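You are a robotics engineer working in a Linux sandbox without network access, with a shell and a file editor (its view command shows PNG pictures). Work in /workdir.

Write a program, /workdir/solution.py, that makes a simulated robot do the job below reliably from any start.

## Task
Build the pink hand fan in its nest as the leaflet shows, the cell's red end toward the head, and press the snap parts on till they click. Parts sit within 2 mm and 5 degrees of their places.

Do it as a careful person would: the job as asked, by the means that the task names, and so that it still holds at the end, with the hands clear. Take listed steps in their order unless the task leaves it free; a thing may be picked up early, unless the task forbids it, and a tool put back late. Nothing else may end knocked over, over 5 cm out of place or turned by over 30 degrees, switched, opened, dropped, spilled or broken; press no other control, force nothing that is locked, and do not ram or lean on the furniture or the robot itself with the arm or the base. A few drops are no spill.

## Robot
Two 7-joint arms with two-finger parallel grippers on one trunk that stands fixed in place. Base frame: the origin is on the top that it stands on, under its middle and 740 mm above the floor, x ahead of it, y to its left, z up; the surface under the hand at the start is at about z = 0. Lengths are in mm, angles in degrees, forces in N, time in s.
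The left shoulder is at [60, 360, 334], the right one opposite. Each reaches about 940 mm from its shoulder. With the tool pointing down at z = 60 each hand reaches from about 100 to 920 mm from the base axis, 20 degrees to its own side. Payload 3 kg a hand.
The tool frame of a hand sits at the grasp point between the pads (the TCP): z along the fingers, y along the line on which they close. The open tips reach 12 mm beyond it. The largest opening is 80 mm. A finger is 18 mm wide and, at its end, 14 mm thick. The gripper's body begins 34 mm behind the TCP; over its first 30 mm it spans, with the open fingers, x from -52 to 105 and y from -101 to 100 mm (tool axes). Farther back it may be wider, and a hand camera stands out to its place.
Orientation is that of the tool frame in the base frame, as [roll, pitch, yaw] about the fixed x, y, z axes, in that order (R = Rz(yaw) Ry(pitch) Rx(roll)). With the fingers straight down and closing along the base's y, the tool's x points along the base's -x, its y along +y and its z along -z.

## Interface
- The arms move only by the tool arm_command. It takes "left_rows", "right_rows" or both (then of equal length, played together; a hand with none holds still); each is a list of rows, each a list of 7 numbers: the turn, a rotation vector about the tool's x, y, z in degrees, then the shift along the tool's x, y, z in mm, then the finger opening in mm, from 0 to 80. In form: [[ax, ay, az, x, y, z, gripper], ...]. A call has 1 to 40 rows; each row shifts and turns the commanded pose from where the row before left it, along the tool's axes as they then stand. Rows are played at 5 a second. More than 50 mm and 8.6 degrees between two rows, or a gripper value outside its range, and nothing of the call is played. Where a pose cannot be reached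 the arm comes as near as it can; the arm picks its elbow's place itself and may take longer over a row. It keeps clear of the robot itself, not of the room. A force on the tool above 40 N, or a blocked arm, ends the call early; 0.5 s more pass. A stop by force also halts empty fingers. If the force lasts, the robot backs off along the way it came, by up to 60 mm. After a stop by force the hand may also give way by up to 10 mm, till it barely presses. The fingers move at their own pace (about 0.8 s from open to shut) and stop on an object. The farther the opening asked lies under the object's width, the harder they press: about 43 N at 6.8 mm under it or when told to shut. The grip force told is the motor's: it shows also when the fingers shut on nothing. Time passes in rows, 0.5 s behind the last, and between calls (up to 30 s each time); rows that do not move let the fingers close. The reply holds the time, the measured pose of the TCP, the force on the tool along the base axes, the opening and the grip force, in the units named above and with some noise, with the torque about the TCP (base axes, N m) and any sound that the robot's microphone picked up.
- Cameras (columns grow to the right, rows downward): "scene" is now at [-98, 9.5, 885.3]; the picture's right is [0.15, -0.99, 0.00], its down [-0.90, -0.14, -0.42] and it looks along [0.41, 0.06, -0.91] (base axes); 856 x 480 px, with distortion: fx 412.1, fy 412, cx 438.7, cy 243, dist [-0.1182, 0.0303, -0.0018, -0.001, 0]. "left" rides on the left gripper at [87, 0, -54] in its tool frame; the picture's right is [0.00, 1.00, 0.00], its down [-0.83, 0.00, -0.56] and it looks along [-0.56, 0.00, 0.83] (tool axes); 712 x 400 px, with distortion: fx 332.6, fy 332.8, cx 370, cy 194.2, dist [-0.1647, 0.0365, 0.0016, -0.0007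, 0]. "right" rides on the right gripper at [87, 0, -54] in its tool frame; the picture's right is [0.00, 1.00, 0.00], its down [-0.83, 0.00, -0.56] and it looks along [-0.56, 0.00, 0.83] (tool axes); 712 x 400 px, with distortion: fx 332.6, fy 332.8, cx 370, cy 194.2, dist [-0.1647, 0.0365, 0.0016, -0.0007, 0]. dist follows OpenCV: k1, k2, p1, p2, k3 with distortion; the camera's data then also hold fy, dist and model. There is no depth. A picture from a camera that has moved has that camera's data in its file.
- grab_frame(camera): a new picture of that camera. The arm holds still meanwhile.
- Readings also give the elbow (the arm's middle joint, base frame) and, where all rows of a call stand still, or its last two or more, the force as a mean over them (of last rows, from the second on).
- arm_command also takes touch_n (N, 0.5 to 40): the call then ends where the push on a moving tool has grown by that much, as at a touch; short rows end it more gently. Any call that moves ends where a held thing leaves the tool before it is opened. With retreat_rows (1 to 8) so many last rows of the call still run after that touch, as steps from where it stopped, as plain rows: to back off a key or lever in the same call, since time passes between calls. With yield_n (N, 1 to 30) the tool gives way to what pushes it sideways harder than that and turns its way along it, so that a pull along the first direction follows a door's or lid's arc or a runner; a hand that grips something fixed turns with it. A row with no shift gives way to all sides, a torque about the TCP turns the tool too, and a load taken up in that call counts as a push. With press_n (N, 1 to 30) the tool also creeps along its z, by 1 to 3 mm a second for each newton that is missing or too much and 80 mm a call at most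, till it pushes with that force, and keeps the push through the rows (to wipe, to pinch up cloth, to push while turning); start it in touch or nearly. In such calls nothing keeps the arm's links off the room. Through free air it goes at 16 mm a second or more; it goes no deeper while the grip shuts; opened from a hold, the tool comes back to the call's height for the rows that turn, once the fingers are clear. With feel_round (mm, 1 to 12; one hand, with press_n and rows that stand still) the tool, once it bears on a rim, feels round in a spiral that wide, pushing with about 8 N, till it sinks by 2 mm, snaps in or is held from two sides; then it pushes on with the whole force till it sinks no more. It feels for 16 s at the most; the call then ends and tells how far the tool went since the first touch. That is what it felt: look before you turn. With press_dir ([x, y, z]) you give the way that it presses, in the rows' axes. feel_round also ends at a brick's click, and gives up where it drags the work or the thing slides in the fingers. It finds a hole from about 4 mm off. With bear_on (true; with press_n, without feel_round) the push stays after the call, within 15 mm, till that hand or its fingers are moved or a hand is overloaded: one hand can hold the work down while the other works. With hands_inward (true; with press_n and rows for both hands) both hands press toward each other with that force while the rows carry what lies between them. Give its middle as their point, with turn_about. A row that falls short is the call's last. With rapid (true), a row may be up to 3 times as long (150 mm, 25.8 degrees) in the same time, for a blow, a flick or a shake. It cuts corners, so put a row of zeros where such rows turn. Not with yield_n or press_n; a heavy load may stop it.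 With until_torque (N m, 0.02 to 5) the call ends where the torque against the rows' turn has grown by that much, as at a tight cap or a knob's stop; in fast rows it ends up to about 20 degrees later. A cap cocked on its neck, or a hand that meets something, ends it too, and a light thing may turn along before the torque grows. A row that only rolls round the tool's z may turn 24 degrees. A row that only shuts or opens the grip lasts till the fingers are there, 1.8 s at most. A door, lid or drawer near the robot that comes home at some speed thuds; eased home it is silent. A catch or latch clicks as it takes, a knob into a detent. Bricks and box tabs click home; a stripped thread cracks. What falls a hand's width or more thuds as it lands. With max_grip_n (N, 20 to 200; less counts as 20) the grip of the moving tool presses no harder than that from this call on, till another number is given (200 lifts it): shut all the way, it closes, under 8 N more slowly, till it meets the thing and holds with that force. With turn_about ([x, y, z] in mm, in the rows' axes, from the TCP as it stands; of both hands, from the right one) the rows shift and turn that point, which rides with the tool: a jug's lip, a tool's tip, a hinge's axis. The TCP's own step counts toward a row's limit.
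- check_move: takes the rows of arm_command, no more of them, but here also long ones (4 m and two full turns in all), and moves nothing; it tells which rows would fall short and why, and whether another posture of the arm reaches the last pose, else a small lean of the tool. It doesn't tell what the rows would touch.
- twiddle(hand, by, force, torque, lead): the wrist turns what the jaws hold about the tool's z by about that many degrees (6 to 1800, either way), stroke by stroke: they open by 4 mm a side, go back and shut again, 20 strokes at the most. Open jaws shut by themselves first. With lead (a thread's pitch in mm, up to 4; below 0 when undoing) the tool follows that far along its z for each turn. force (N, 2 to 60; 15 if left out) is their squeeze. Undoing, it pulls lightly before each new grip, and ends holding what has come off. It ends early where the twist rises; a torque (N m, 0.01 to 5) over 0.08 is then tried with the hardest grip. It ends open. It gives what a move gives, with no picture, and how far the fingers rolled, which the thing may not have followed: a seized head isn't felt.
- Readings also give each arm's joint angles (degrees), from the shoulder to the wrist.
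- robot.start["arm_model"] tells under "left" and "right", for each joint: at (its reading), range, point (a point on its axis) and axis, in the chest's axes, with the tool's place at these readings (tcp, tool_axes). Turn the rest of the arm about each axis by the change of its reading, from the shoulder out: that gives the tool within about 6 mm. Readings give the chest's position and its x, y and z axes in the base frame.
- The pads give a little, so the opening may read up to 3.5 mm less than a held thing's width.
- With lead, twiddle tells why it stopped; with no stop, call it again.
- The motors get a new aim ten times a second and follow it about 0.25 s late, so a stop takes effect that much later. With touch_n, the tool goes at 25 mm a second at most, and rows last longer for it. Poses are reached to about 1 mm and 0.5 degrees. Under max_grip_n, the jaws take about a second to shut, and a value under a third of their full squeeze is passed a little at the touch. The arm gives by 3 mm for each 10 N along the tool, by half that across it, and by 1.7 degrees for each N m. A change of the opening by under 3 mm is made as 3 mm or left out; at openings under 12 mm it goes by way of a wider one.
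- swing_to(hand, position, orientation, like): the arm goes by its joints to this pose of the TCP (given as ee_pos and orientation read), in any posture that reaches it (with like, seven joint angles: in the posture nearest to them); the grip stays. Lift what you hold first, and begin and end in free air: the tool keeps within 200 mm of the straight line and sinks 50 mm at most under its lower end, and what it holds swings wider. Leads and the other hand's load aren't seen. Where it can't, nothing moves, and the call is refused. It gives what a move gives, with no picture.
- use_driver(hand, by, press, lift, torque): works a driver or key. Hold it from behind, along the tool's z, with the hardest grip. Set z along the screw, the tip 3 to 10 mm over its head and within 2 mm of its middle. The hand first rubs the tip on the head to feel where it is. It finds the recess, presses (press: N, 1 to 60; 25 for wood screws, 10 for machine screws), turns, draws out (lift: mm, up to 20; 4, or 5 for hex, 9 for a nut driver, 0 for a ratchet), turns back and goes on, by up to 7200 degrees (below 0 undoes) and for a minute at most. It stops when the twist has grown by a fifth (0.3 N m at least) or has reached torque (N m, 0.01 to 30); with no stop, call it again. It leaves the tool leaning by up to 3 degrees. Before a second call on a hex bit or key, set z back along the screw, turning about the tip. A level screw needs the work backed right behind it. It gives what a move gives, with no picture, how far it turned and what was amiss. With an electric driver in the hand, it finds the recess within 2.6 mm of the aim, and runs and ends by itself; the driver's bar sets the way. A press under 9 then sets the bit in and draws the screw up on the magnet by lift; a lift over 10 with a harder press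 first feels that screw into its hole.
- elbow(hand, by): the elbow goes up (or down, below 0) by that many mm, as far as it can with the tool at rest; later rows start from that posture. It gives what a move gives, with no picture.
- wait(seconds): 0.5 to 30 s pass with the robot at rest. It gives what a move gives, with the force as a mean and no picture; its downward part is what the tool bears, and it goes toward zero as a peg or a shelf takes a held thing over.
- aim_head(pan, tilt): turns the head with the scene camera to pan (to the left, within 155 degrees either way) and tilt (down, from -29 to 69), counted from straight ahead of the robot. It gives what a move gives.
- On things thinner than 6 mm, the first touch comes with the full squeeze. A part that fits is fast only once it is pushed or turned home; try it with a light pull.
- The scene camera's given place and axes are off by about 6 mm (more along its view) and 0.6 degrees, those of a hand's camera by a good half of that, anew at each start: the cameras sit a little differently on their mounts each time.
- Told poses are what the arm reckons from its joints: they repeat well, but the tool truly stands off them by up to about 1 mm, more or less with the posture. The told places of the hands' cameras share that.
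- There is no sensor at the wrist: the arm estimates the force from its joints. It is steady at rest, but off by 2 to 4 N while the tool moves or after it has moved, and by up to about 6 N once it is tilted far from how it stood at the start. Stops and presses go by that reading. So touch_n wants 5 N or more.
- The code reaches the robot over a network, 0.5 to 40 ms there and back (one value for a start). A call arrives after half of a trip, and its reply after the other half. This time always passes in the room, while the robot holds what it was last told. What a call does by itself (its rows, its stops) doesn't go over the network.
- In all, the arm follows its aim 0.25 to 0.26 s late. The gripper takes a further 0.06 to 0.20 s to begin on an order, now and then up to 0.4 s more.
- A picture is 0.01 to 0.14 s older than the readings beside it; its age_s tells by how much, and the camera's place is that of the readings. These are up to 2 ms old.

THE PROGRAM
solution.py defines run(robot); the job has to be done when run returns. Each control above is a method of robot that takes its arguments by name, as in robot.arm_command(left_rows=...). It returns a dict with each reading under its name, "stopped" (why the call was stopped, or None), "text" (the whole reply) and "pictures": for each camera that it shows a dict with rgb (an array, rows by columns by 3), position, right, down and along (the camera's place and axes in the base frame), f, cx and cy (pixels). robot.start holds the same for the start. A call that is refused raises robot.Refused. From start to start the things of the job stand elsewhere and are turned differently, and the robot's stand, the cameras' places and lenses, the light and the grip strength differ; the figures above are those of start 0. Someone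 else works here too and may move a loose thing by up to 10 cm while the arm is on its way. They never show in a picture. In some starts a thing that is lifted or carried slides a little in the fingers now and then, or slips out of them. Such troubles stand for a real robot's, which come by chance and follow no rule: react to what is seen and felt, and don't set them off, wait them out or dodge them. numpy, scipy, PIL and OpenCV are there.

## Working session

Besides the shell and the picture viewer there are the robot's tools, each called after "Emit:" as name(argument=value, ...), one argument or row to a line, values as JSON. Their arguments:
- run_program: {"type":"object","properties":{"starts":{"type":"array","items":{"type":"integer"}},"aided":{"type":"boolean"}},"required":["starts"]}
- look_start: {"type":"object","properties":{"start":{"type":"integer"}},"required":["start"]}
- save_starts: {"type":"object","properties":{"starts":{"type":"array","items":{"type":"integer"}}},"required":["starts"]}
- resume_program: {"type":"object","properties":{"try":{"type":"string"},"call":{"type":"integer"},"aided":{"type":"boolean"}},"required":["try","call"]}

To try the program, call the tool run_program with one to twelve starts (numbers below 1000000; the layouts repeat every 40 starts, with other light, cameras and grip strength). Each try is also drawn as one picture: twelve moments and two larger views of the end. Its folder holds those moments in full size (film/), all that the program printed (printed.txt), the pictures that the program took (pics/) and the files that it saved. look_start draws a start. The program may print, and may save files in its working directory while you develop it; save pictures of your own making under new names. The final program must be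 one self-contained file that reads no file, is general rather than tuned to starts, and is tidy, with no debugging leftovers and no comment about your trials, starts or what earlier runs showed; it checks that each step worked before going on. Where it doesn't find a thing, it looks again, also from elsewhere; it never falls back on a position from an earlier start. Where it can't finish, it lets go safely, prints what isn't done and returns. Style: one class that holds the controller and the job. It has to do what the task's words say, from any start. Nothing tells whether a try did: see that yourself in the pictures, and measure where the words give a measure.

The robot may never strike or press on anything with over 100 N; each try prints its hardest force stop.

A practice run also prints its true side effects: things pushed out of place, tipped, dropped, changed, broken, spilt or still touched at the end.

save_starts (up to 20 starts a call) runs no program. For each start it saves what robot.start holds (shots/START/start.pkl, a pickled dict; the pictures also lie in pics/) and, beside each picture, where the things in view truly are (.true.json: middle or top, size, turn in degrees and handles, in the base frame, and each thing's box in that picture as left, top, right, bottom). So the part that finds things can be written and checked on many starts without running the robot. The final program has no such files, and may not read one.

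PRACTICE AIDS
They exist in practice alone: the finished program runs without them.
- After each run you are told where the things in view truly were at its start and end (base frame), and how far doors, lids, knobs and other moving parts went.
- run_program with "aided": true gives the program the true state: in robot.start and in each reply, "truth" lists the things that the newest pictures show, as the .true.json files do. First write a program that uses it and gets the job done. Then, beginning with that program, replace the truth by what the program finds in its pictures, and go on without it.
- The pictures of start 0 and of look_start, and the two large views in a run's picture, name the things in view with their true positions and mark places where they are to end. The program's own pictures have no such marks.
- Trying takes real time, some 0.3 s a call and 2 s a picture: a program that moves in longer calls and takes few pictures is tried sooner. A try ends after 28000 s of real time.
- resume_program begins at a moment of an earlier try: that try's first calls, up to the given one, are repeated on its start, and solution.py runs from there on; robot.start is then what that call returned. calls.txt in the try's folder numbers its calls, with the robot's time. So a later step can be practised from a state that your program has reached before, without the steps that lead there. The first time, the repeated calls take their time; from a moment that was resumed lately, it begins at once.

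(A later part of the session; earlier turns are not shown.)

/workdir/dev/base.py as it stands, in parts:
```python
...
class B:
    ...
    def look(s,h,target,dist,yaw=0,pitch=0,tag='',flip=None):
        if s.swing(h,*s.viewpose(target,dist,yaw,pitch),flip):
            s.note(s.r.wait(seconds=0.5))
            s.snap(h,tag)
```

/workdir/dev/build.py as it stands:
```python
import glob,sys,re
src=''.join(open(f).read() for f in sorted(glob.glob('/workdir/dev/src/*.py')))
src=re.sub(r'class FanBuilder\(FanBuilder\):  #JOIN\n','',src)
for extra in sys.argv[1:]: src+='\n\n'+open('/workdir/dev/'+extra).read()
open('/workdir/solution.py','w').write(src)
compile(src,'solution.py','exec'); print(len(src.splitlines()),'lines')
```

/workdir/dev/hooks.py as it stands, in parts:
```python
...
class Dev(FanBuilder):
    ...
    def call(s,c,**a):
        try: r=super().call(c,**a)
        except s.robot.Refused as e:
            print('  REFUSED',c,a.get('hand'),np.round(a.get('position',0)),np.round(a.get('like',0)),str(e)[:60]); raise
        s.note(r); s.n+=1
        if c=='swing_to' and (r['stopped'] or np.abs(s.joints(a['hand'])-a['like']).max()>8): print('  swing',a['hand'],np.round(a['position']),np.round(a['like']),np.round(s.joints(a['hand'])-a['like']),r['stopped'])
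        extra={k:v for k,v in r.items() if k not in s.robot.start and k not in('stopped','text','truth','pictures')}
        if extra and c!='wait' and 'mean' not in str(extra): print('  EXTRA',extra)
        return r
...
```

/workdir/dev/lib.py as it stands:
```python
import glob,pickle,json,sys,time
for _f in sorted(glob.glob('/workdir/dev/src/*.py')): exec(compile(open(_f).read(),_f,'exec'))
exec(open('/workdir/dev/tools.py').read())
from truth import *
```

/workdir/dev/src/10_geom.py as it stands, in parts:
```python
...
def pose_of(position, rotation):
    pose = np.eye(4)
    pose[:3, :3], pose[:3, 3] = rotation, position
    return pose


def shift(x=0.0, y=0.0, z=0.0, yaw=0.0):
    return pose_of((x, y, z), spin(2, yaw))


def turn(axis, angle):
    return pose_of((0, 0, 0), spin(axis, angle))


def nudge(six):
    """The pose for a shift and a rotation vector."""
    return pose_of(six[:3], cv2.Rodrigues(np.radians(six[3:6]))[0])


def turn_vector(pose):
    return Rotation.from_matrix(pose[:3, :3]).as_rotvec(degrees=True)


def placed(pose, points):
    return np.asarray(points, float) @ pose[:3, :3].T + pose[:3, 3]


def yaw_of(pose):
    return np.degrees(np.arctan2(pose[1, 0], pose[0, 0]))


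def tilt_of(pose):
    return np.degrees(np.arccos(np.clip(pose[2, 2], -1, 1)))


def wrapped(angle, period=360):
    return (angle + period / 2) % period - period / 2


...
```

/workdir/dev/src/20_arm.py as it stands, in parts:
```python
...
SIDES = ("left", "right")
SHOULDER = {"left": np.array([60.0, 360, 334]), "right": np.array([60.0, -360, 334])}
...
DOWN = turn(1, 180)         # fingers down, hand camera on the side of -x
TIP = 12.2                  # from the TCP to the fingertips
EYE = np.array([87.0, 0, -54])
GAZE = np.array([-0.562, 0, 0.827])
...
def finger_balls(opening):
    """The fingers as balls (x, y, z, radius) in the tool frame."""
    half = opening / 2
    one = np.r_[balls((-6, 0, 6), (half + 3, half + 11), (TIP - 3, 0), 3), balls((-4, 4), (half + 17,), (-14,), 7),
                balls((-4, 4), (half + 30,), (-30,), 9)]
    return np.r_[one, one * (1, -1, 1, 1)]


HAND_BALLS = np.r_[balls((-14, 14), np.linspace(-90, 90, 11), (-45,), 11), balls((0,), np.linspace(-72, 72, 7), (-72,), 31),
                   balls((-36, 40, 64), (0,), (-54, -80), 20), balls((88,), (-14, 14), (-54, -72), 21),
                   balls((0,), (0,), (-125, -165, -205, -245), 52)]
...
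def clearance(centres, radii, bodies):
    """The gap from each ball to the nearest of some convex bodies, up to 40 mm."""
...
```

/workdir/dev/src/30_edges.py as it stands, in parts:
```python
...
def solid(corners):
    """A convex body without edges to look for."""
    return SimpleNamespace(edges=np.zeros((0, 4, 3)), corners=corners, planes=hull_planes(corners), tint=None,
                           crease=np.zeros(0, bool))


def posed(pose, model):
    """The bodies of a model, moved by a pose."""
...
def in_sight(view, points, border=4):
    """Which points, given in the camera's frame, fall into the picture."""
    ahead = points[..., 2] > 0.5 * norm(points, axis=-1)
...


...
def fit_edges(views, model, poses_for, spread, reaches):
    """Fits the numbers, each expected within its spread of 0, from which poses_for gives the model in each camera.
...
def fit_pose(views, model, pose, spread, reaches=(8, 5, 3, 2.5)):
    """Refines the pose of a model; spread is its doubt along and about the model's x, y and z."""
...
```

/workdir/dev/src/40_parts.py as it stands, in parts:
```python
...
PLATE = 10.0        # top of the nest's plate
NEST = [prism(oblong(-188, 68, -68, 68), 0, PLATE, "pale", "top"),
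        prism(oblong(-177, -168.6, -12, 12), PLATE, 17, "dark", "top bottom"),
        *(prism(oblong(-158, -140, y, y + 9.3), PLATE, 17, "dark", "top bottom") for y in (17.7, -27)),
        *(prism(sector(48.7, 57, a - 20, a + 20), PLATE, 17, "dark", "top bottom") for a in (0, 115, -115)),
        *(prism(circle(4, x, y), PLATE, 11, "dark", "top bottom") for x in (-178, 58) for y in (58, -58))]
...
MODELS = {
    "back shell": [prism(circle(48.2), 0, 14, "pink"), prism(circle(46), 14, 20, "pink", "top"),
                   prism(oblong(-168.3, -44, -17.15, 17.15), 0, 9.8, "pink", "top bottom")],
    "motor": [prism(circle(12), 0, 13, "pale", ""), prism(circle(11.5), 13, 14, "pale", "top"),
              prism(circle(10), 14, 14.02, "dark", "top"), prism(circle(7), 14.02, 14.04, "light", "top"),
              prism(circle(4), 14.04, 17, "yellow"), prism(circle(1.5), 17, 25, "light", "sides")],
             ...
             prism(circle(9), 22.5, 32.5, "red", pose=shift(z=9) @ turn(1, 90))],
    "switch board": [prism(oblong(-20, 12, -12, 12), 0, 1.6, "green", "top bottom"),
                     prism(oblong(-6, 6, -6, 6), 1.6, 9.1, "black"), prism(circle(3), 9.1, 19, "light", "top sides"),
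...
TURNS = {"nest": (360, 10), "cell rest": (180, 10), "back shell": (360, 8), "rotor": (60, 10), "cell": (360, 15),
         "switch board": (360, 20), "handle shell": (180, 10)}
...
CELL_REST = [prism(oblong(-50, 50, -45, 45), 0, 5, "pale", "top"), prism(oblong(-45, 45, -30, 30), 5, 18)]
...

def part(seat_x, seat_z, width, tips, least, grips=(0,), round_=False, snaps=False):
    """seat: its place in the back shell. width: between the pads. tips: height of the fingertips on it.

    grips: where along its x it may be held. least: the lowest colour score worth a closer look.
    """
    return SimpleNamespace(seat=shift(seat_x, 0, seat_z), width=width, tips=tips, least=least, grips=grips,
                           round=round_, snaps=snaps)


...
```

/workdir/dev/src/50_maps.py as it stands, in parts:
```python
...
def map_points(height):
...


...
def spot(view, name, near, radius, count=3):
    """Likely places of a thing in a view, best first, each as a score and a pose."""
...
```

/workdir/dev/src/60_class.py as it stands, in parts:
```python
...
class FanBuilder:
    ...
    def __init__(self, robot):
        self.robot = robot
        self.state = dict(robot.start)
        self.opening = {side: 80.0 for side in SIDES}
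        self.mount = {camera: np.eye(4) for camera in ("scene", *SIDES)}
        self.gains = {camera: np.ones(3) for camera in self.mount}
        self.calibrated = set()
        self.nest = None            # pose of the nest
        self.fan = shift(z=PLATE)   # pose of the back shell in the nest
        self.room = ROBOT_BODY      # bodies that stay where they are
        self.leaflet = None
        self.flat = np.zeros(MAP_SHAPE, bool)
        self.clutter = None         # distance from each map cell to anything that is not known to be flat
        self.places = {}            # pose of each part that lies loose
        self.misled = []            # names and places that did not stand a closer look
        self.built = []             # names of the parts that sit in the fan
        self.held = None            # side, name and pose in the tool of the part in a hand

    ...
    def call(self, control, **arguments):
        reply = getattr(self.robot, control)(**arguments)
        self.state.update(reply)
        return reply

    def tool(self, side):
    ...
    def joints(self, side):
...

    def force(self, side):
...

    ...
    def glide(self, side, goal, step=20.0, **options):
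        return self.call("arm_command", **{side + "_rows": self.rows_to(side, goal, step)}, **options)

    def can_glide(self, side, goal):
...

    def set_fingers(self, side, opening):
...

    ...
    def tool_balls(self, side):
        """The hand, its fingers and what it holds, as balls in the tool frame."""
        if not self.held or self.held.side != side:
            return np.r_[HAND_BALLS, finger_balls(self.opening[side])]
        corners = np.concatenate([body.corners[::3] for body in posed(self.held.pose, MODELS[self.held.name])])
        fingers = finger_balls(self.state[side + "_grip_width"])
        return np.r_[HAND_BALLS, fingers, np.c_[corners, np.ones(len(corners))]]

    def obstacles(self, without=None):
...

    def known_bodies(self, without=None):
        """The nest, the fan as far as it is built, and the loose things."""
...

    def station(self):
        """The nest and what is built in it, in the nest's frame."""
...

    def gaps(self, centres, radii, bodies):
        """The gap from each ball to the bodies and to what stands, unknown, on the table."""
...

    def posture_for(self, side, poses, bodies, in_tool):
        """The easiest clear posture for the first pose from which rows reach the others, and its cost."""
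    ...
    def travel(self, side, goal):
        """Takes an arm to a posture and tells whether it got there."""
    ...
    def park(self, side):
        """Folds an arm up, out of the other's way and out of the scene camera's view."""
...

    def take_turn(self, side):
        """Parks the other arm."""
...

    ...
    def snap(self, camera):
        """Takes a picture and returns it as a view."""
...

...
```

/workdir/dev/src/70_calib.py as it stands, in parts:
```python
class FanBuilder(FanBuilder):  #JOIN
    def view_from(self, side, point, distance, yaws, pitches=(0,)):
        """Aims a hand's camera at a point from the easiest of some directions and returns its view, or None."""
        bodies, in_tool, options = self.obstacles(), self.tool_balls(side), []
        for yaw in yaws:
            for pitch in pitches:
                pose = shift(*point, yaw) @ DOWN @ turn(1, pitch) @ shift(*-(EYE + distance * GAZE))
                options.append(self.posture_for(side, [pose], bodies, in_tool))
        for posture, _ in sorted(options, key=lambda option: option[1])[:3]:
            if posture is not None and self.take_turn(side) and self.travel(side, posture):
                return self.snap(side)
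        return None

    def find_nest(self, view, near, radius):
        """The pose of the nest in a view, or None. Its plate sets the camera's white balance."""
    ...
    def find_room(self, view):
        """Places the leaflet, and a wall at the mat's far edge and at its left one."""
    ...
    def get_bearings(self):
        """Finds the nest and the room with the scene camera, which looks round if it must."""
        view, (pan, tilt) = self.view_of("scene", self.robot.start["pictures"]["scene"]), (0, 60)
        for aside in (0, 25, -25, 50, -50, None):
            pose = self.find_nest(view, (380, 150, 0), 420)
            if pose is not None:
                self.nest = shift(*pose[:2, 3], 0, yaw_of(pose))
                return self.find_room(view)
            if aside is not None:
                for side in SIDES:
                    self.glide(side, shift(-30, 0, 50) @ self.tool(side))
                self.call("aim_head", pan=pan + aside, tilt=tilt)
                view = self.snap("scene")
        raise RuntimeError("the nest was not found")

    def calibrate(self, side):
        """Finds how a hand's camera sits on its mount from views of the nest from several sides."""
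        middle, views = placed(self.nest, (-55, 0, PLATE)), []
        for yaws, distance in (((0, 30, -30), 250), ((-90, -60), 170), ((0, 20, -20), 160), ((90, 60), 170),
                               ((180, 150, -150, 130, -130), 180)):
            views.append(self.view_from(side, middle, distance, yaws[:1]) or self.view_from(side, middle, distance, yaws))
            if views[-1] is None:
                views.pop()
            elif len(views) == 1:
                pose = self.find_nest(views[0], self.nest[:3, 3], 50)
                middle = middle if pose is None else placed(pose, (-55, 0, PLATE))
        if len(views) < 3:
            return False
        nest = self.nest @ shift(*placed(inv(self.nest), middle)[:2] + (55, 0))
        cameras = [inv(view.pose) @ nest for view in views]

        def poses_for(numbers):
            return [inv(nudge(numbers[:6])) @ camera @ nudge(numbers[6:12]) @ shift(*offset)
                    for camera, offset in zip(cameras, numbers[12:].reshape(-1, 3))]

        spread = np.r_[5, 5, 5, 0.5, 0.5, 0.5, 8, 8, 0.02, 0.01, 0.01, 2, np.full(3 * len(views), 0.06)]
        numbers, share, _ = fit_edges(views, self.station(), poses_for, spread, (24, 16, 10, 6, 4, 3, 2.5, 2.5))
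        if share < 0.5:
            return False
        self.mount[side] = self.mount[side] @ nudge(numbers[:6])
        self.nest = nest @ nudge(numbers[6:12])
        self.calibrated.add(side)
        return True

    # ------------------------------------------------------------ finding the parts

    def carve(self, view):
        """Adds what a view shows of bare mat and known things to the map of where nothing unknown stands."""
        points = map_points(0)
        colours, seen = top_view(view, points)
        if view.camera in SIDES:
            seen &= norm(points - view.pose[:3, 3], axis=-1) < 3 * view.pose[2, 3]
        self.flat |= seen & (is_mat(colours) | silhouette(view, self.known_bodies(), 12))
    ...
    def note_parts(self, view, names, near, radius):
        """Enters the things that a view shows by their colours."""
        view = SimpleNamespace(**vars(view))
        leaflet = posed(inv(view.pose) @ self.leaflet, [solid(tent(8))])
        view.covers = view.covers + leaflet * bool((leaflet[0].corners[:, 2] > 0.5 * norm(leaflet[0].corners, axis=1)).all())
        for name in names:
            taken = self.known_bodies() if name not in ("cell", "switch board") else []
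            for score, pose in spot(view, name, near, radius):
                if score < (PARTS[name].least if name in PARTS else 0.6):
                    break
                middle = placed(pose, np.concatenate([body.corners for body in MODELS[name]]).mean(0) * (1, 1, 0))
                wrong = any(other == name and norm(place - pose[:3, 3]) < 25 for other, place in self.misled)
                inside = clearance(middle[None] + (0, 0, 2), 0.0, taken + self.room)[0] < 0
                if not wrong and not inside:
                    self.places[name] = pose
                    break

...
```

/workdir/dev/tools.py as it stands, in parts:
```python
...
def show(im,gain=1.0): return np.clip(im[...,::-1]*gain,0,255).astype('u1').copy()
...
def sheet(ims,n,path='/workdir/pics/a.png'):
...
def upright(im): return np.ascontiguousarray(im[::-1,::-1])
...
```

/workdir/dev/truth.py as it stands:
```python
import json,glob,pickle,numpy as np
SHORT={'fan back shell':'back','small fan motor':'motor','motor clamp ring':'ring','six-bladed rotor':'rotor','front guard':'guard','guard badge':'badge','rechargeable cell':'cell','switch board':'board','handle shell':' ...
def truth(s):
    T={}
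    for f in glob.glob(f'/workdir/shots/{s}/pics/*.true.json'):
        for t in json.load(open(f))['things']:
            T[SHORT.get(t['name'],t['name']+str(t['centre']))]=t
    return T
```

```bash
cd /workdir; grep -i "click\|sound\|thud\|hear" runs/009_start38/printed.txt runs/009_start38/calls.txt | cut -c1-250 | head; grep EXTRA runs/009_start38/printed.txt | sed -E 's/[-0-9.]+//g' | sort | uniq -c; cat >> dev/tools.py <<'E'
def load(run):
    S=pickle.load(open(glob.glob(f'/workdir/runs/{run}*/shots.pkl')[0],'rb'))
    return [SimpleNamespace(**{**s,'rgb':s['rgb'].astype('f4')}) for s in S]
E
cat > dev/t.py <<'E'
import sys; sys.path.insert(0,'/workdir/dev')
from lib import *
S=load('009'); print([(i,s.tag) for i,s in enumerate(S)])
ims=[cv2.resize(upright(show(s.rgb)),None,fx=.65,fy=.65,interpolation=cv2.INTER_AREA) for s in S if s.tag.split()[0] in('hover','held','over','placed')][:24]
sheet(ims,4)
E
python dev/t.py
```

```text
runs/009_start38/printed.txt:  EXTRA {"left joints allow a turn about the tool's z of": [300.0, -120.0], 'heard': 'snap'}
runs/009_start38/printed.txt:  EXTRA {"left joints allow a turn about the tool's z of": [300.0, -120.0], 'heard': 'snap'}
runs/009_start38/printed.txt:  EXTRA {"left joints allow a turn about the tool's z of": [300.0, -120.0], 'heard': 'snap'}
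runs/009_start38/printed.txt:  EXTRA {"right joints allow a turn about the tool's z of": [110.0, -300.0], 'heard': 'snap'}
      3   EXTRA {"left joints allow a turn about the tool's z of": [, ], 'heard': 'snap'}
      4   EXTRA {"left joints allow a turn about the tool's z of": [, ], 'stopped in row  (left hand)': "the force on the tool changed by as much as was asked; the commanded pose now lies on the row's line, as far along as the tool got"}
     62   EXTRA {"left joints allow a turn about the tool's z of": [, ]}
      1   EXTRA {"right joints allow a turn about the tool's z of": [, ], 'heard': 'snap'}
      2   EXTRA {"right joints allow a turn about the tool's z of": [, ], 'stopped in row  (right hand)': "the force on the tool changed by as much as was asked; the commanded pose now lies on the row's line, as far along as the tool got"}
     59   EXTRA {"right joints allow a turn about the tool's z of": [, ]}
      4   EXTRA {'right hand out of reach, approached as far as the arm can': 'row  (row : joint  at its end ( is at the shoulder); short by  mm and  degrees)', "right joints allow a turn about the tool's z of": [, ]}
     48   EXTRA {'taken': ''}
[(0, 'scene'), (1, 'nest'), (2, 'nest'), (3, 'nest'), (4, 'nest'), (5, 'nest'), (6, 'nest'), (7, 'nest'), (8, 'nest'), (9, 'nest'), (10, 'nest'), (11, 'scene'), (12, 'hover back shell'), (13, 'gripped back shell'), (14, 'held back shell'), (15, 'over back shell'), (16, 'placed back shell'), (17, 'hover motor'), (18, 'gripped motor'), (19, 'held motor'), (20, 'over motor'), (21, 'placed motor'), (22, 'hover clamp ring'), (23, 'gripped clamp ring'), (24, 'held clamp ring'), (25, 'over clamp ring'), (26, 'placed clamp ring'), (27, 'hover rotor'), (28, 'gripped rotor'), (29, 'held rotor'), (30, 'over rotor'), (31, 'placed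 rotor'), (32, 'hover front guard'), (33, 'gripped front guard'), (34, 'held front guard'), (35, 'over front guard'), (36, 'placed front guard'), (37, 'hover badge'), (38, 'gripped badge'), (39, 'held badge'), (40, 'over badge'), (41, 'placed badge'), (42, 'hover cell'), (43, 'gripped cell'), (44, 'held cell'), (45, 'over cell'), (46, 'placed cell'), (47, 'pressed cell')]
```

View /workdir/pics/a.png

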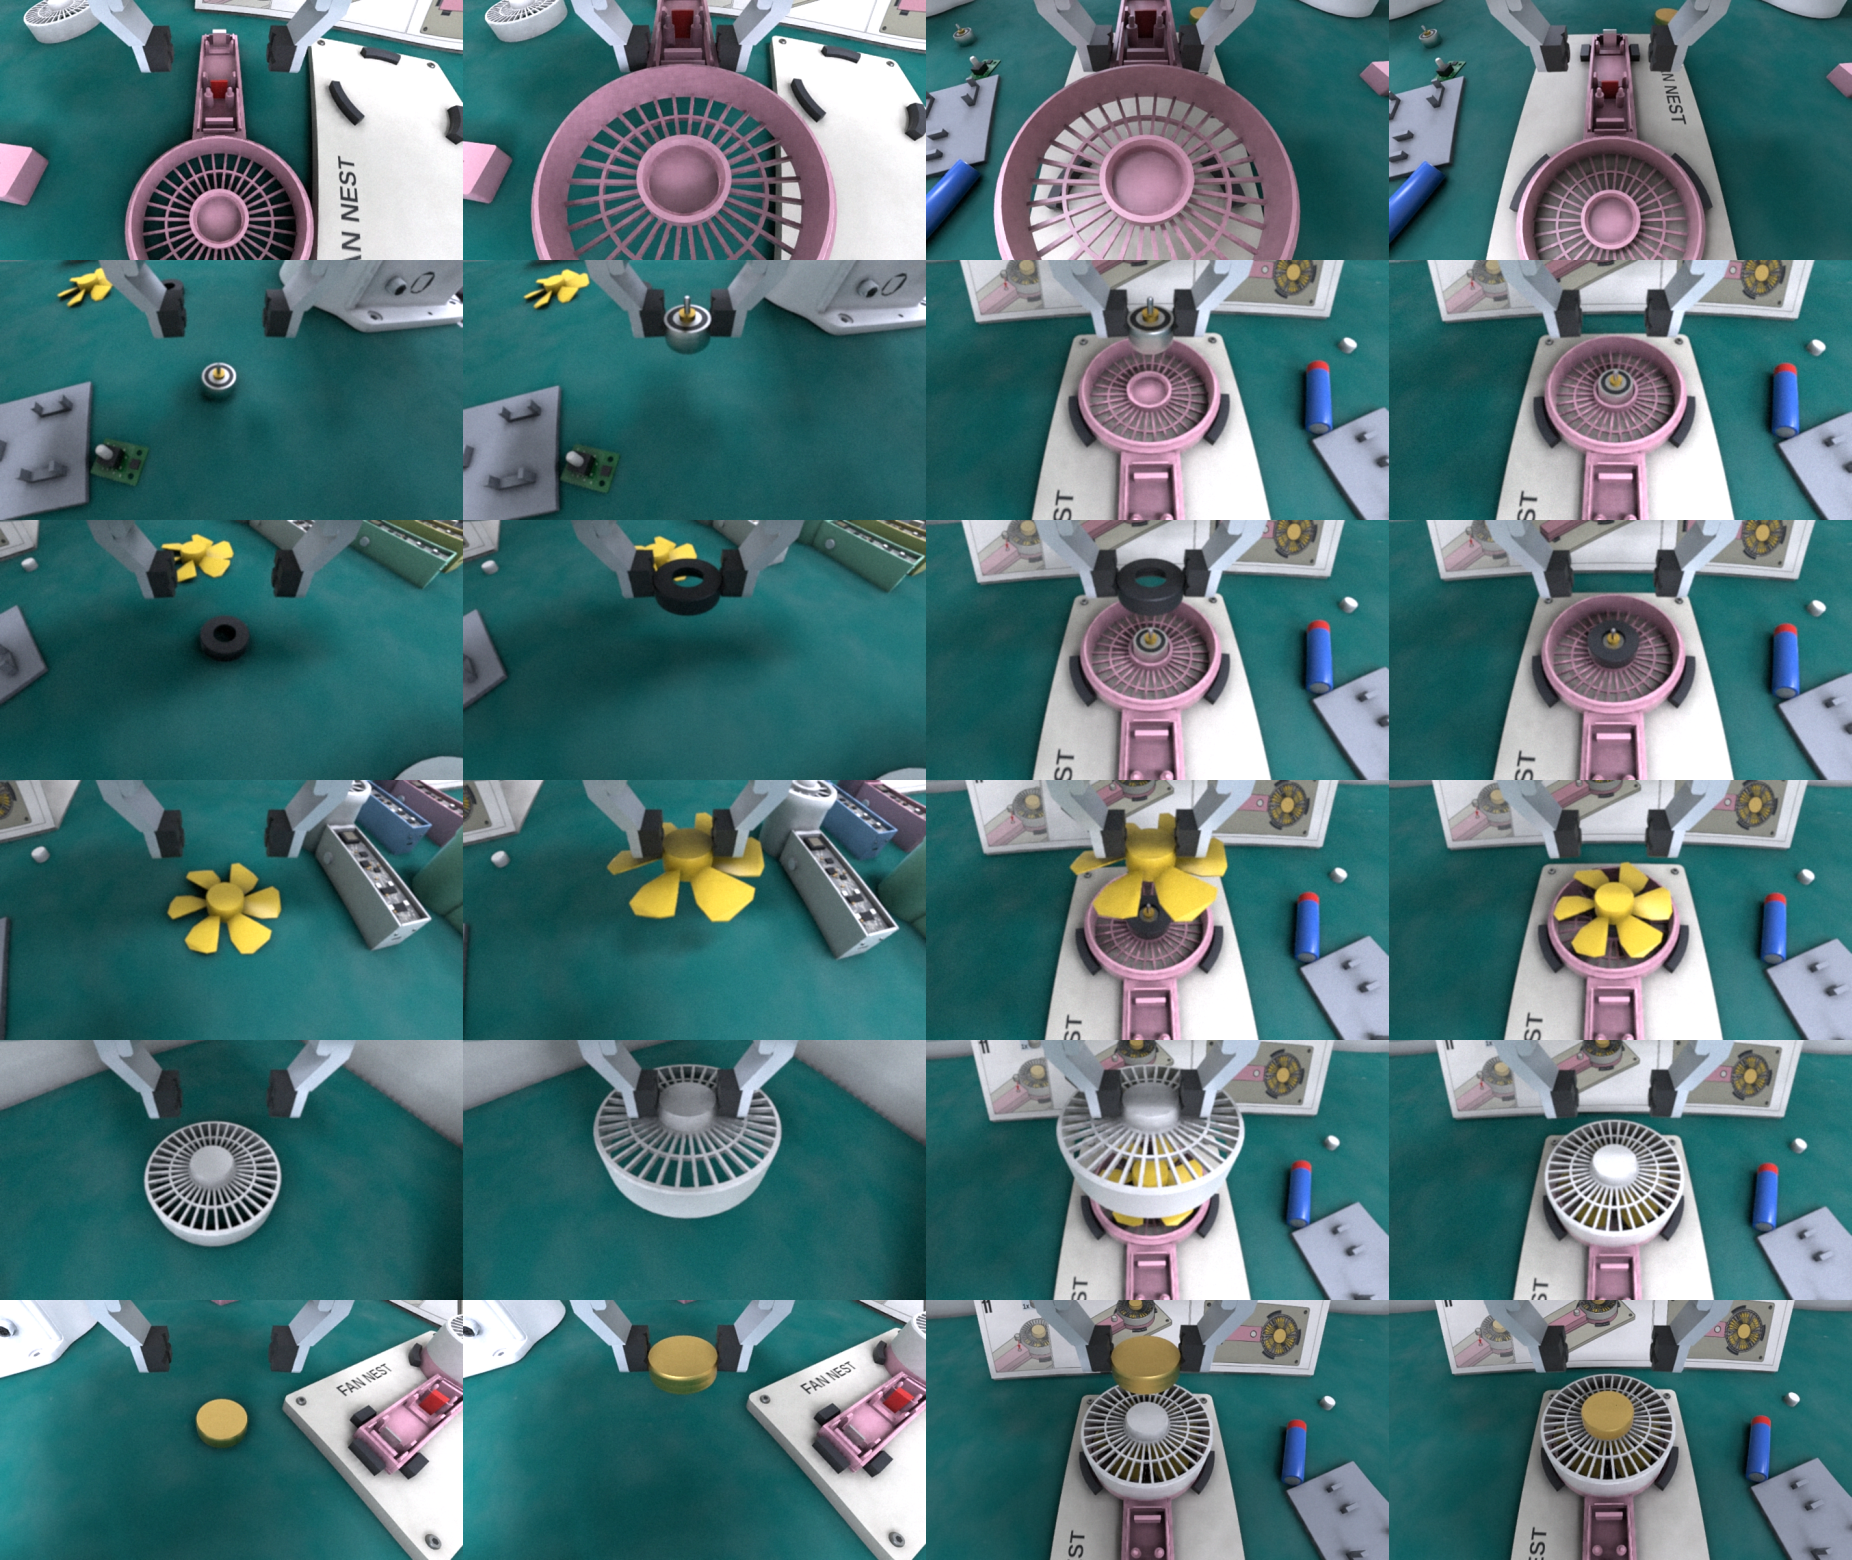

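```bash
cd /workdir
python - <<'E'
f='/workdir/dev/src/40_parts.py'; s=open(f).read()
a=s.index('def part(')
s=s[:a]+'''def part(seat, width, tips, least, grips=(0,), turns=(0,), snaps=False, thumb=(0, 0), rides=False):
    """How a part is handled.

    seat: x and z of its place in the back shell. turns: the yaws at which it may go there.
    width: between the pads. tips: height of the fingertips on it. grips: where along its x it may be held.
    thumb: height of its top and the opening of the fingers that press on it.
    least: the lowest colour score worth a closer look. rides: whether it is apt to lie on other things.
    """
    return SimpleNamespace(seat=shift(seat[0], 0, seat[1]), width=width, tips=tips, least=least, grips=grips,
                           turns=turns, round=len(turns) > 1, snaps=snaps, thumb=thumb, rides=rides)


ANY = range(0, 360, 30)
# In the order of the leaflet.
PARTS = {
    "back shell": part((0, 0), 34.3, 1.5, 0.4, grips=(-66, -90, -115)),
    "motor": part((0, 3), 24, 6.8, 0.5, turns=ANY),
    "clamp ring": part((0, 9), 34, 1.5, 0.52, turns=ANY, snaps=True, thumb=(10, 14)),
    "rotor": part((0, 20), 25, 8.3, 0.55, turns=range(0, 360, 60), snaps=True, thumb=(14, 0)),
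    "front guard": part((0, 14), 28, 24.8, 0.53, turns=ANY, snaps=True, thumb=(32, 0)),
    "badge": part((0, 38), 36, 2, 0.68, turns=ANY, snaps=True, thumb=(10, 0)),
    "cell": part((-125.5, 4), 18, 6.5, 0.42, grips=(0, 14, -14), thumb=(18, 0), rides=True),
    "switch board": part((-68, 14), 12, 3, 0.3, rides=True),
    "handle shell": part((-108.5, 10), 34, 4, 0.55, grips=(0, 25, -25), snaps=True, thumb=(17, 0)),
    "push button": part((-68, 28), 15, 2, 0.5, turns=(0, 180), snaps=True, thumb=(9, 0)),
}
MODELS["cell rest"] = CELL_REST
HOVER = 50.0        # how far above a grip or a seat the hand stops to look
'''
open(f,'w').write(s)
f='/workdir/dev/src/70_calib.py'; s=open(f).read()
a=s.index('    def calibrate('); b=s.index('    # ------------------------------------------------------------ finding')
s=s[:a]+'''    def calibrate(self, side):
        """Finds how a hand's camera sits on its mount from views of the nest from several sides."""
        nest, views = self.nest, []
        for x, distance, yaws in ((-55, 250, (0, 30, -30)), (10, 165, (-90, -60, -30)), (-130, 165, (-90, -60, -120)),
                                  (-130, 165, (90, 60, 120)), (10, 165, (90, 60, 30)), (-90, 180, (180, 150, -150))):
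            view = self.view_from(side, placed(nest, (x, 0, PLATE)), distance, yaws)
            if view and not views:
                seen = self.find_nest(view, nest[:3, 3], 50)
                nest = nest if seen is None else shift(*seen[:2, 3], 0, yaw_of(nest))
            views += [view] if view else []
        if len(views) < 3:
            return
        cameras = [inv(view.pose) @ nest for view in views]

        def poses_for(numbers):
            return [inv(nudge(numbers[:6])) @ camera @ nudge(numbers[6:12]) @ shift(*offset)
                    for camera, offset in zip(cameras, numbers[12:].reshape(-1, 3))]

        spread = np.r_[5, 5, 5, 0.5, 0.5, 0.5, 8, 8, 0.02, 0.01, 0.01, 2, np.full(3 * len(views), 0.06)]
        numbers, share, _ = fit_edges(views, NEST, poses_for, spread, (24, 16, 10, 6, 4, 3, 2.5, 2.5))
        if share > 0.5:
            self.mount[side] = self.mount[side] @ nudge(numbers[:6])
            self.nest = self.nest_for[side] = nest @ nudge(numbers[6:12])

'''+s[b:]
s=s.replace('''        for yaw in yaws:
            for pitch in pitches:
                pose = shift(*point, yaw) @ DOWN @ turn(1, pitch) @ shift(*-(EYE + distance * GAZE))
                options.append(self.posture_for(side, [pose], bodies, in_tool))
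''','''        for yaw in yaws:
            posture, cost = self.posture_for(side, [shift(*point, yaw) @ DOWN @ shift(*-(EYE + distance * GAZE))],
                                             bodies, in_tool)
            options.append((posture, cost - 30 * (yaw == yaws[0])))
''').replace('yaws, pitches=(0,)):','yaws):').replace('self.calibrated','self.nest_for')
s=s.replace('''                return self.find_room(view)
''','''                self.find_room(view)
                return self.carve(view)
''')
s=s.replace('''self.known_bodies() if name not in ("cell", "switch board") else []''','''[] if name in PARTS and PARTS[name].rides else self.known_bodies()''')
s+='''    def search(self, name):
        """Looks for a part that is not on the list: with the scene camera, then from above with the hands."""
        self.survey()
        spots = [placed(self.nest, (x, y, 0)) for x in (-330, -130, 60) for y in (-400, -150, 150, 400)]
        while name not in self.places and spots:
            hidden = map_points(0)[~self.flat][::20]
            point = spots.pop(int(np.argmax([(norm(hidden - point, axis=1) < 130).sum() for point in spots])))
            for side in sorted(self.nest_for, key=lambda side: abs(norm((point - SHOULDER[side])[:2]) - 450)):
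                view = self.view_from(side, point, 300, range(0, 360, 45))
                if view:
                    missing = [other for other in PARTS if other not in self.places and other not in self.built]
                    self.note_parts(view, missing, point, 260)
                    self.carve(view)
                    break
        return name in self.places

    def fit_part(self, view, name, guess):
        """Fits a part's edges from a rough pose: flat on the mat or, where that suits them better, raised or leaning."""
        model, yaw = MODELS[name], 6 if name in TURNS else 0.01
        flips = (0, 180) if name == "handle shell" else (0,)
        flat = max((fit_pose([view], model, shift(*guess[:2, 3], 0, yaw_of(guess) + flip), [5, 5, 0.02, 0.01, 0.01, yaw])
                    for flip in flips), key=lambda fit: fit.count)
        if name not in PARTS or (flat.share > 0.7 and not PARTS[name].rides):
            return flat
        toward = (view.pose[:3, 3] - guess[:3, 3]) / view.pose[2, 3]
        leans = [np.eye(4), turn(1, 18), turn(1, -18)] + [turn(0, 18), turn(0, -18)] * (name != "cell")
        spread = [5, 5, 5, 0.01 if name == "cell" else 10, 10, yaw]
        free = max((fit_pose([view], model, shift(*toward * rise) @ start @ lean, spread, (12, 8, 5, 3, 2.5, 2.5))
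                    for start in (flat.pose, guess) for rise in (0, 10) for lean in leans), key=lambda fit: fit.count)
        askew = free.pose[2, 3] > 3 or tilt_of(free.pose) > 6
        return free if askew and free.count > 1.1 * flat.count else flat

    def examine(self, view, name):
        """Measures a part, and the things round it, in a hand's view. A part that isn't there leaves the list."""
        believed = self.places.pop(name)
        for other, pose in self.places.items():
            if tilt_of(pose) < 1 and in_sight(view, placed(inv(view.pose), pose[:3, 3]), 20):
                fit = fit_pose([view], MODELS[other], pose, [4, 4, 0.02, 0.01, 0.01, 3 if other in TURNS else 0.01])
                if fit.share > 0.6 and fit.count > 25:
                    self.places[other] = fit.pose
        for score, guess in spot(view, name, believed[:3, 3] * (1, 1, 0), 130, 2):
            fit = self.fit_part(view, name, guess) if score > 0.6 * PARTS[name].least else None
            if fit and fit.share > 0.5 and fit.count > 20:
                self.places[name] = fit.pose
                break
        else:
            self.misled.append((name, believed[:3, 3]))
        self.carve(view)
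        return name in self.places

'''
open(f,'w').write(s)
f='/workdir/dev/src/60_class.py'; s=open(f).read()
s=s.replace('''        self.calibrated = set()
''','').replace('''        self.fan = shift''','''        self.nest_for = {}          # pose of the nest as each arm with a calibrated camera reckons it
        self.fan = shift''').replace('''        self.held = None ''','''        self.clicked = False
        self.held = None ''').replace('''        self.state.update(reply)
''','''        self.state.update(reply)
        self.clicked |= any(word in str(reply.get("heard")) for word in ("snap", "click"))
''')
open(f,'w').write(s)
E
cat > dev/src/80_job.py <<'E'
class FanBuilder(FanBuilder):  #JOIN
    # ------------------------------------------------------------ taking and setting down

    def seat_plan(self, side, name, in_hand):
        """The easiest way for an arm to hold a part over its seat: cost, posture and the part's yaw there."""
        bodies, in_tool, options = self.obstacles(name), np.r_[HAND_BALLS, finger_balls(PARTS[name].width)], []
        for yaw in PARTS[name].turns:
            goal = self.nest @ self.fan @ PARTS[name].seat @ shift(yaw=yaw) @ inv(in_hand)
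            posture, cost = self.posture_for(side, [shift(z=HOVER) @ goal, goal], bodies, in_tool)
            options.append((cost + 0.3 * abs(wrapped(yaw_of(goal @ DOWN) - yaw_of(self.nest))), posture, yaw))
        return min(options, key=lambda option: option[0])

    def grips(self, name, plain):
        """Poses of the tool on a part, each with how odd it is. Only plain ones serve to fit the part."""
        pose, part = self.places[name], PARTS[name]
        yaws = range(0, 360, 15) if part.round else (0, 90, 180, 270) if name == "switch board" and not plain else (0, 180)
        leans = [(0, 0)] if plain else [(pitch, roll) for pitch in (0, 12, -12, 24, -24, 36) for roll in (0, 10, -10)]
        upright = shift(*pose[:3, 3], yaw_of(pose))
        for x in part.grips[:1] if plain else part.grips:
            for yaw in yaws[::1 if plain or not part.round else 2]:
                for pitch, roll in leans:
                    rise = max(0, 9 * np.sin(np.radians(abs(pitch))) - part.tips + 1.5)
                    point = placed(pose, (x, 0, part.tips + rise))
                    axes = (pose if plain else upright) @ shift(yaw=yaw) @ DOWN @ turn(1, pitch) @ turn(0, roll)
                    tool = pose_of(point, axes[:3, :3]) @ shift(z=-TIP)
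                    yield tool, 3 * tilt_of(inv(pose) @ tool @ DOWN) + 2 * abs(roll) + abs(x - part.grips[0])

    def choose_grip(self, name, for_seat):
        """The best clear and reachable way to take a part, or None."""
        pose, part, others = self.places[name], PARTS[name], self.obstacles(name)
        upright = tilt_of(pose) < 3 and pose[2, 3] < 2
        for plain in (True, False):
            clear = []
            for tool, odd in self.grips(name, plain):
                for slack in (16, 9):
                    hand = np.r_[HAND_BALLS, finger_balls(part.width + slack)]
                    path = np.array([placed(shift(z=rise) @ tool, hand[:, :3]) for rise in (0, 20)])
                    gap = self.gaps(path, hand[:, 3], others)
                    gap = np.minimum(gap, path[..., 2] - hand[:, 3] + 10 * (hand[:, 2] > -20))
                    gap = (gap - 3 * (hand[:, 2] < -20)).min()
                    if gap > 1:
                        clear.append((odd + 10 * max(0, 8 - gap) + 2 * (16 - slack), tool, slack, hand))
            options = []
            for cost, tool, slack, hand in sorted(clear, key=lambda option: option[0]):
                if options and cost > min(option.cost for option in options):
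                    break
                for side in self.nest_for:
                    if any(side == other and norm(tool - bad) < 6 and tilt_of(inv(bad) @ tool) < 5
                           and abs(yaw_of(inv(bad) @ tool)) < 10 for other, bad in self.barred):
                        continue
                    posture, effort = self.posture_for(side, [shift(z=HOVER) @ tool, tool], self.obstacles(), hand)
                    if posture is None:
                        continue
                    part_pose = pose
                    if part.round and name not in TURNS:
                        part_pose = pose @ shift(yaw=yaw_of(inv(pose) @ tool @ DOWN))
                    onward = self.seat_plan(side, name, inv(tool) @ part_pose)[0] if for_seat and plain and upright else 400
                    options.append(SimpleNamespace(
                        side=side, tool=tool, part=part_pose, posture=posture, opening=part.width + slack,
                        direct=onward < 400, cost=cost + effort + min(onward, 400) * for_seat))
            if options:
                return min(options, key=lambda option: option.cost)
        return None

    def look_down_on(self, name):
        """A view of a part from well above, with whichever hand gets there."""
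        point = self.places[name][:3, 3]
        for distance in (200, 280):
            for side in sorted(self.nest_for, key=lambda side: abs(norm((point - SHOULDER[side])[:2]) - 450)):
                view = self.view_from(side, point, distance, range(0, 360, 45))
                if view:
                    return view
        return None

    def hover_over(self, name, for_seat):
        """Finds a part, measures it from close by and returns the grip over which a hand then stands, or None."""
        measured, blocked = False, 0
        for _ in range(12):
            if name not in self.places and not self.search(name):
                return None
            grip = self.choose_grip(name, for_seat)
            if grip is None:
                blocked += 1
                view = self.look_down_on(name) if blocked < 4 else None
                if view is None:
                    return None
            else:
                way = inv(self.tool(grip.side)) @ shift(z=HOVER) @ grip.tool
                close = (norm(way[:3, 3]) < 15 and norm(turn_vector(way)) < 20
                         and np.abs(self.joints(grip.side) - grip.posture).max() < 30)
                self.set_fingers(grip.side, grip.opening)
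                if measured and close and self.can_glide(grip.side, grip.tool):
                    return grip
                if (measured and close) or not (self.take_turn(grip.side) and self.travel(grip.side, grip.posture)):
                    self.barred.append((grip.side, grip.tool))
                    continue
                view = self.snap(grip.side)
            measured = self.examine(view, name)
        return None

    def holds(self):
        """Whether the fingers still stand at the held part's width. If not, the part counts as lost."""
        if self.held and abs(self.state[self.held.side + "_grip_width"] - PARTS[self.held.name].width + 1) > 4:
            self.held = None
        return self.held is not None

    def take(self, name, grip):
        """Goes down on a part, grips and lifts it, and tells whether it is in the hand."""
        side = grip.side
        self.glide(side, shift(z=35) @ grip.tool)
        for rise, step in ((6, 5), (0, 2)):
            if self.glide(side, shift(z=rise) @ grip.tool, step, touch_n=8)["stopped"]:
                break
        if norm(self.tool(side)[:3, 3] - grip.tool[:3, 3]) < 3:
            self.set_fingers(side, 0)
            self.held = SimpleNamespace(side=side, name=name, pose=inv(self.tool(side)) @ grip.part)
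            self.held.pose[1, 3] -= placed(self.held.pose, placed(inv(grip.part) @ grip.tool, (0, 0, TIP)))[1]
        if not self.holds():
            self.set_fingers(side, grip.opening)
            self.barred.append((side, grip.tool))
            self.glide(side, shift(z=HOVER) @ grip.tool)
            return False
        del self.places[name]
        self.glide(side, shift(z=HOVER) @ grip.tool, 12)
        return self.holds()

    def fit_held(self, view):
        """Measures how the held part sits between the fingers and returns how far that is from what was thought."""
        side, name, before = self.held.side, self.held.name, self.held.pose
        tool = self.tool(side)
        cameras = [inv(view.pose) @ tool]
        spread = [1.5, 0.3, 0.5, 0.3, 2, 0.5 if name in TURNS else 0.01]
        grip = shift(z=TIP - 3)
        six, share, count = fit_edges([view], MODELS[name], lambda six: [cameras[0] @ grip @ nudge(six) @ inv(grip) @ before],
                                      spread, (10, 6, 4, 2.5))
        return SimpleNamespace(pose=grip @ nudge(six) @ inv(grip) @ before, six=six, share=share, count=count)

    def lower(self, side, goal, overshoot):
        """Lowers the hand toward a pose and a little beyond until it touches; returns how far above the pose it is."""
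        for rise in (26, 20):
            self.glide(side, shift(z=rise) @ goal)
        for rise, step in ((12, 3), (-overshoot, 1.5)):
            if self.glide(side, shift(z=rise) @ goal, step, touch_n=7)["stopped"]:
                break
        return self.tool(side)[2, 3] - goal[2, 3]

    def let_go(self, side, slack=9):
        """Opens the fingers a little and draws the hand up."""
        self.set_fingers(side, self.state[side + "_grip_width"] + slack)
        self.held = None
        self.glide(side, shift(z=HOVER) @ self.tool(side), 12)

    def put_aside(self):
        """Stands the held part on a free spot of the mat from which it is easily taken again."""
        side, name, bodies = self.held.side, self.held.name, self.obstacles()
        spots = placed(self.nest, [(x, y, 0) for x in range(-300, 100, 25) for y in range(-400, 401, 25)])
        reach = np.array([norm((spots - SHOULDER[arm])[:, :2], axis=1) for arm in self.nest_for])
        serves = [norm((placed(self.nest, (-60, 0, 0)) - SHOULDER[arm])[:2]) < 720 for arm in self.nest_for]
        awkward = np.maximum(np.abs(reach[serves] - 480) - 140, 0).min(0, initial=500)
        cost = 0.2 * norm(spots - self.tool(side)[:3, 3], axis=1) + 2 * awkward
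        grip = shift(PARTS[name].grips[0])
        outline = np.concatenate([body.corners[::2] for body in posed(inv(grip), MODELS[name])])
        around = np.r_[np.c_[outline, np.full(len(outline), 14)], HAND_BALLS @ DOWN + (0, 0, PARTS[name].tips + TIP, 8),
                       finger_balls(PARTS[name].width + 16) @ DOWN + (0, 0, PARTS[name].tips + TIP, 14)]
        roomy = self.gaps(spots + (0, 0, 5), 35.0, bodies) > 0
        options = []
        for i in np.flatnonzero(roomy)[np.argsort(cost[roomy])]:
            if len(options) > 12 and cost[i] > min(option[0] for option in options):
                break
            for yaw in yaw_of(self.nest) + np.arange(0, 360, 45):
                pose = shift(*spots[i], yaw)
                if self.gaps(placed(pose, around[:, :3]), around[:, 3], bodies).min() > 0:
                    goal = pose @ inv(grip) @ inv(self.held.pose)
                    posture, effort = self.posture_for(side, [shift(z=HOVER) @ goal, goal], bodies, self.tool_balls(side))
                    if posture is not None:
                        options.append((cost[i] + effort, posture, goal))
        for _, posture, goal in sorted(options, key=lambda option: option[0])[:8]:
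            if self.travel(side, posture) and self.holds() and self.can_glide(side, goal):
                self.lower(side, goal, 8)
                if self.holds():
                    pose = self.tool(side) @ self.held.pose
                    self.places[name] = shift(*pose[:2, 3], 0, yaw_of(pose))
                    self.let_go(side, 14)
            if not self.holds():
                return
        raise RuntimeError(f"there is no room to set the {name} down")

    # ------------------------------------------------------------ fitting the parts

    def fit_station(self, view):
        """The pose of the nest as a hand's view shows it."""
        hidden = [solid(body.corners) for body in self.station()[len(NEST):]]
        fit = fit_pose([view], NEST + hidden, self.nest_for[view.camera], [1, 1, 0.3, 0.02, 0.02, 0.2], (6, 4, 2.5))
        return fit.pose if fit.share > 0.6 and fit.count > 40 else self.nest_for[view.camera]

    def press(self, side, limit, lowest, rest):
        """Pushes down, harder by steps, until it clicks, the push reaches a limit or the tool sinks to a height."""
        for _ in range(16):
            self.call("arm_command", **{side + "_rows": [[0, 0, 0, 0, 0, 1.2, self.opening[side]]]})
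            if self.clicked or self.force(side)[2] - rest > limit or self.tool(side)[2, 3] < lowest:
                break
        slack = max(0.0, self.force(side)[2] - rest) / 3.2
        self.call("arm_command", **{side + "_rows": [[0, 0, 0, 0, 0, -slack, self.opening[side]]]})

    def insert(self):
        """Brings the held part to its seat and lets go of it there. Returns False where it still holds it."""
        side, name, part = self.held.side, self.held.name, PARTS[self.held.name]
        _, posture, yaw = self.seat_plan(side, name, self.held.pose)
        if posture is None or not self.travel(side, posture) or not self.holds():
            return False
        view = self.snap(side)
        fit = self.fit_held(view)
        view.covers = view.covers + posed(inv(view.pose) @ self.tool(side) @ self.held.pose, MODELS[name])
        goal = self.fit_station(view) @ self.fan @ part.seat @ shift(yaw=yaw) @ inv(self.held.pose)
        if not self.holds() or not self.can_glide(side, goal):
            return False
        self.clicked, rest = False, self.force(side)[2]
        height = self.lower(side, goal, 3)
        if height > 3.5 and self.holds():
            self.call("arm_command", **{side + "_rows": [[0] * 6 + [0]] * 3}, press_n=8, feel_round=4)
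            height = self.tool(side)[2, 3] - goal[2, 3]
        if height > 3.5 or not self.holds():
            self.glide(side, shift(z=HOVER) @ goal, 10)
            return False
        self.press(side, 28 if part.snaps else 8, goal[2, 3] - 1.5, rest)
        self.let_go(side)
        if part.thumb[0] and not self.clicked:
            top = shift(z=part.thumb[0] - part.tips) @ goal
            self.set_fingers(side, part.thumb[1])
            self.lower(side, top, 1)
            self.press(side, 32 if part.snaps else 20, top[2, 3] - 3, rest)
            self.glide(side, shift(z=HOVER) @ goal, 12)
            self.set_fingers(side, 50)
        self.built.append(name)
        self.snap(side)
        return True

    def clear_the_way(self):
        """Moves the parts aside that lie on the nest, or on or against other things."""
        for name in PARTS:
            on_nest = name in self.places and clearance(
                np.concatenate([body.corners for body in posed(self.places[name], MODELS[name])]) * (1, 1, 0),
                0.0, posed(self.nest, NEST[:1])).min() < -8
            for _ in range(4 * (on_nest or PARTS[name].rides)):
                grip = self.hover_over(name, False)
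                if grip is None or (tilt_of(grip.part) < 3 and grip.part[2, 3] < 2):
                    break
                if self.take(name, grip):
                    self.put_aside()
                    if name in self.places:
                        break

    def install(self, name):
        """Takes a part and fits it, over again where something goes amiss."""
        for _ in range(7):
            grip = self.hover_over(name, True)
            if grip is None:
                raise RuntimeError(f"the {name} was not found or can't be reached")
            if self.take(name, grip) and grip.direct and self.insert():
                return
            if self.holds():
                self.put_aside()
        raise RuntimeError(f"the {name} would not go into its place")

    def build(self):
        """Does the whole job, and says what is left where it can't."""
        try:
            self.get_bearings()
            for side in SIDES:
                self.calibrate(side)
            self.survey()
            self.clear_the_way()
            for name in PARTS:
                self.install(name)
            print("The fan is built.")
        except (RuntimeError, self.robot.Refused) as trouble:
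            print(f"Stopped: {trouble}. Not fitted: {', '.join(name for name in PARTS if name not in self.built)}.")
        for side in SIDES:
            self.park(side)


def run(robot):
    FanBuilder(robot).build()
E
sed -i 's/^        self.clicked = False$/        self.barred = []            # sides and tool poses of grips that did not work\n&/' dev/src/60_class.py
python - <<'E'
f='/workdir/dev/hooks.py'; s=open(f).read()
a=s.index("        extra={k"); b=s.index("        return r\n    def snap")
s=s[:a]+'''        if r.get('heard'): print('  HEARD',r['heard'],s.n)
        if r.get('stopped') and 'as much as was asked' not in r['stopped']: print('  STOP',s.n,c,r['stopped'][:200])
        if 'feel_round' in a: print('  FEEL',r['text'][:300].replace('\\n','|'))
'''+s[b:]
s+='''    def calibrate(s,side):
        s.tag='nest'; super().calibrate(side); print('calib',side,six(s.mount[side]),six(s.nest_for[side])[[0,1,5]] if side in s.nest_for else None,s.gains[side],s.state['time'])
    def survey(s):
        s.tag='scene'; super().survey(); print('survey',s.n,' '.join(f'{n.split()[-1]}({p[0,3]:.0f},{p[1,3]:.0f})' for n,p in s.places.items()))
    def search(s,n):
        print(' search',n); r=super().search(n); print(' search ->',r); return r
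    def install(s,n): print('=====',n,s.n,s.state['time']); super().install(n)
    def hover_over(s,n,f):
        s.tag='hover '+n; return super().hover_over(n,f)
    def choose_grip(s,n,f):
        t=time.process_time(); g=super().choose_grip(n,f)
        print(' grip',n,None if g is None else (g.side,round(g.cost),'direct' if g.direct else 'aside',g.opening,round(yaw_of(g.tool@DOWN)),round(tilt_of(g.tool@DOWN)),np.round(g.posture).astype(int).tolist()),round(time.process_time()-t,1)); return g
    def fit_part(s,v,n,g):
        f=super().fit_part(v,n,g); print(' fit',n,six(f.pose)[:3],round(yaw_of(f.pose)),'tilt',round(tilt_of(f.pose)),round(f.share,2),f.count); return f
    def take(s,n,g):
        r=super().take(n,g); print(' take',r,s.n,s.state[g.side+'_grip_width'],s.state[g.side+'_finger_force']); return r
    def fit_held(s,v):
        f=super().fit_held(v); print(' held',f.six,round(f.share,2),f.count); return f
    def fit_station(s,v):
        p=super().fit_station(v); print(' station',six(inv(s.nest_for[v.camera])@p)[[0,1,2,5]]); return p
    def lower(s,side,goal,o):
        h=super().lower(side,goal,o); s.goal=goal; print(' lower',round(h,1),(s.tool(side)-goal)[:2,3],s.force(side),s.n); return h
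    def press(s,side,limit,lowest,rest):
        n=s.n; super().press(side,limit,lowest,rest); print(' press',s.clicked,s.n-n,(s.tool(side)-s.goal)[:3,3],s.force(side)); s.tag='placed '+s.tag.split(' ',1)[1]
    def insert(s):
        s.tag='over '+s.held.name; n=s.held.name; r=super().insert()
        t=s.truth.get(n); print(' insert',r,t and (t['centre'],t['foot_top_z'],t['yaw'],t['tilt'])); return r
    def put_aside(s):
        n=s.held.name; super().put_aside(); print(' aside',n,six(s.places[n])[[0,1,5]] if n in s.places else None)
def run(robot):
    x=Dev(robot); t=time.time()
    try: x.build()
    finally: pickle.dump(x.shots,open('shots.pkl','wb')); print('real',round(time.time()-t),'cpu',round(time.process_time())); print('.\\n'*0,end='')
'''
open(f,'w').write(s)
E
python dev/build.py hooks.py
```

```text
1318 lines
```

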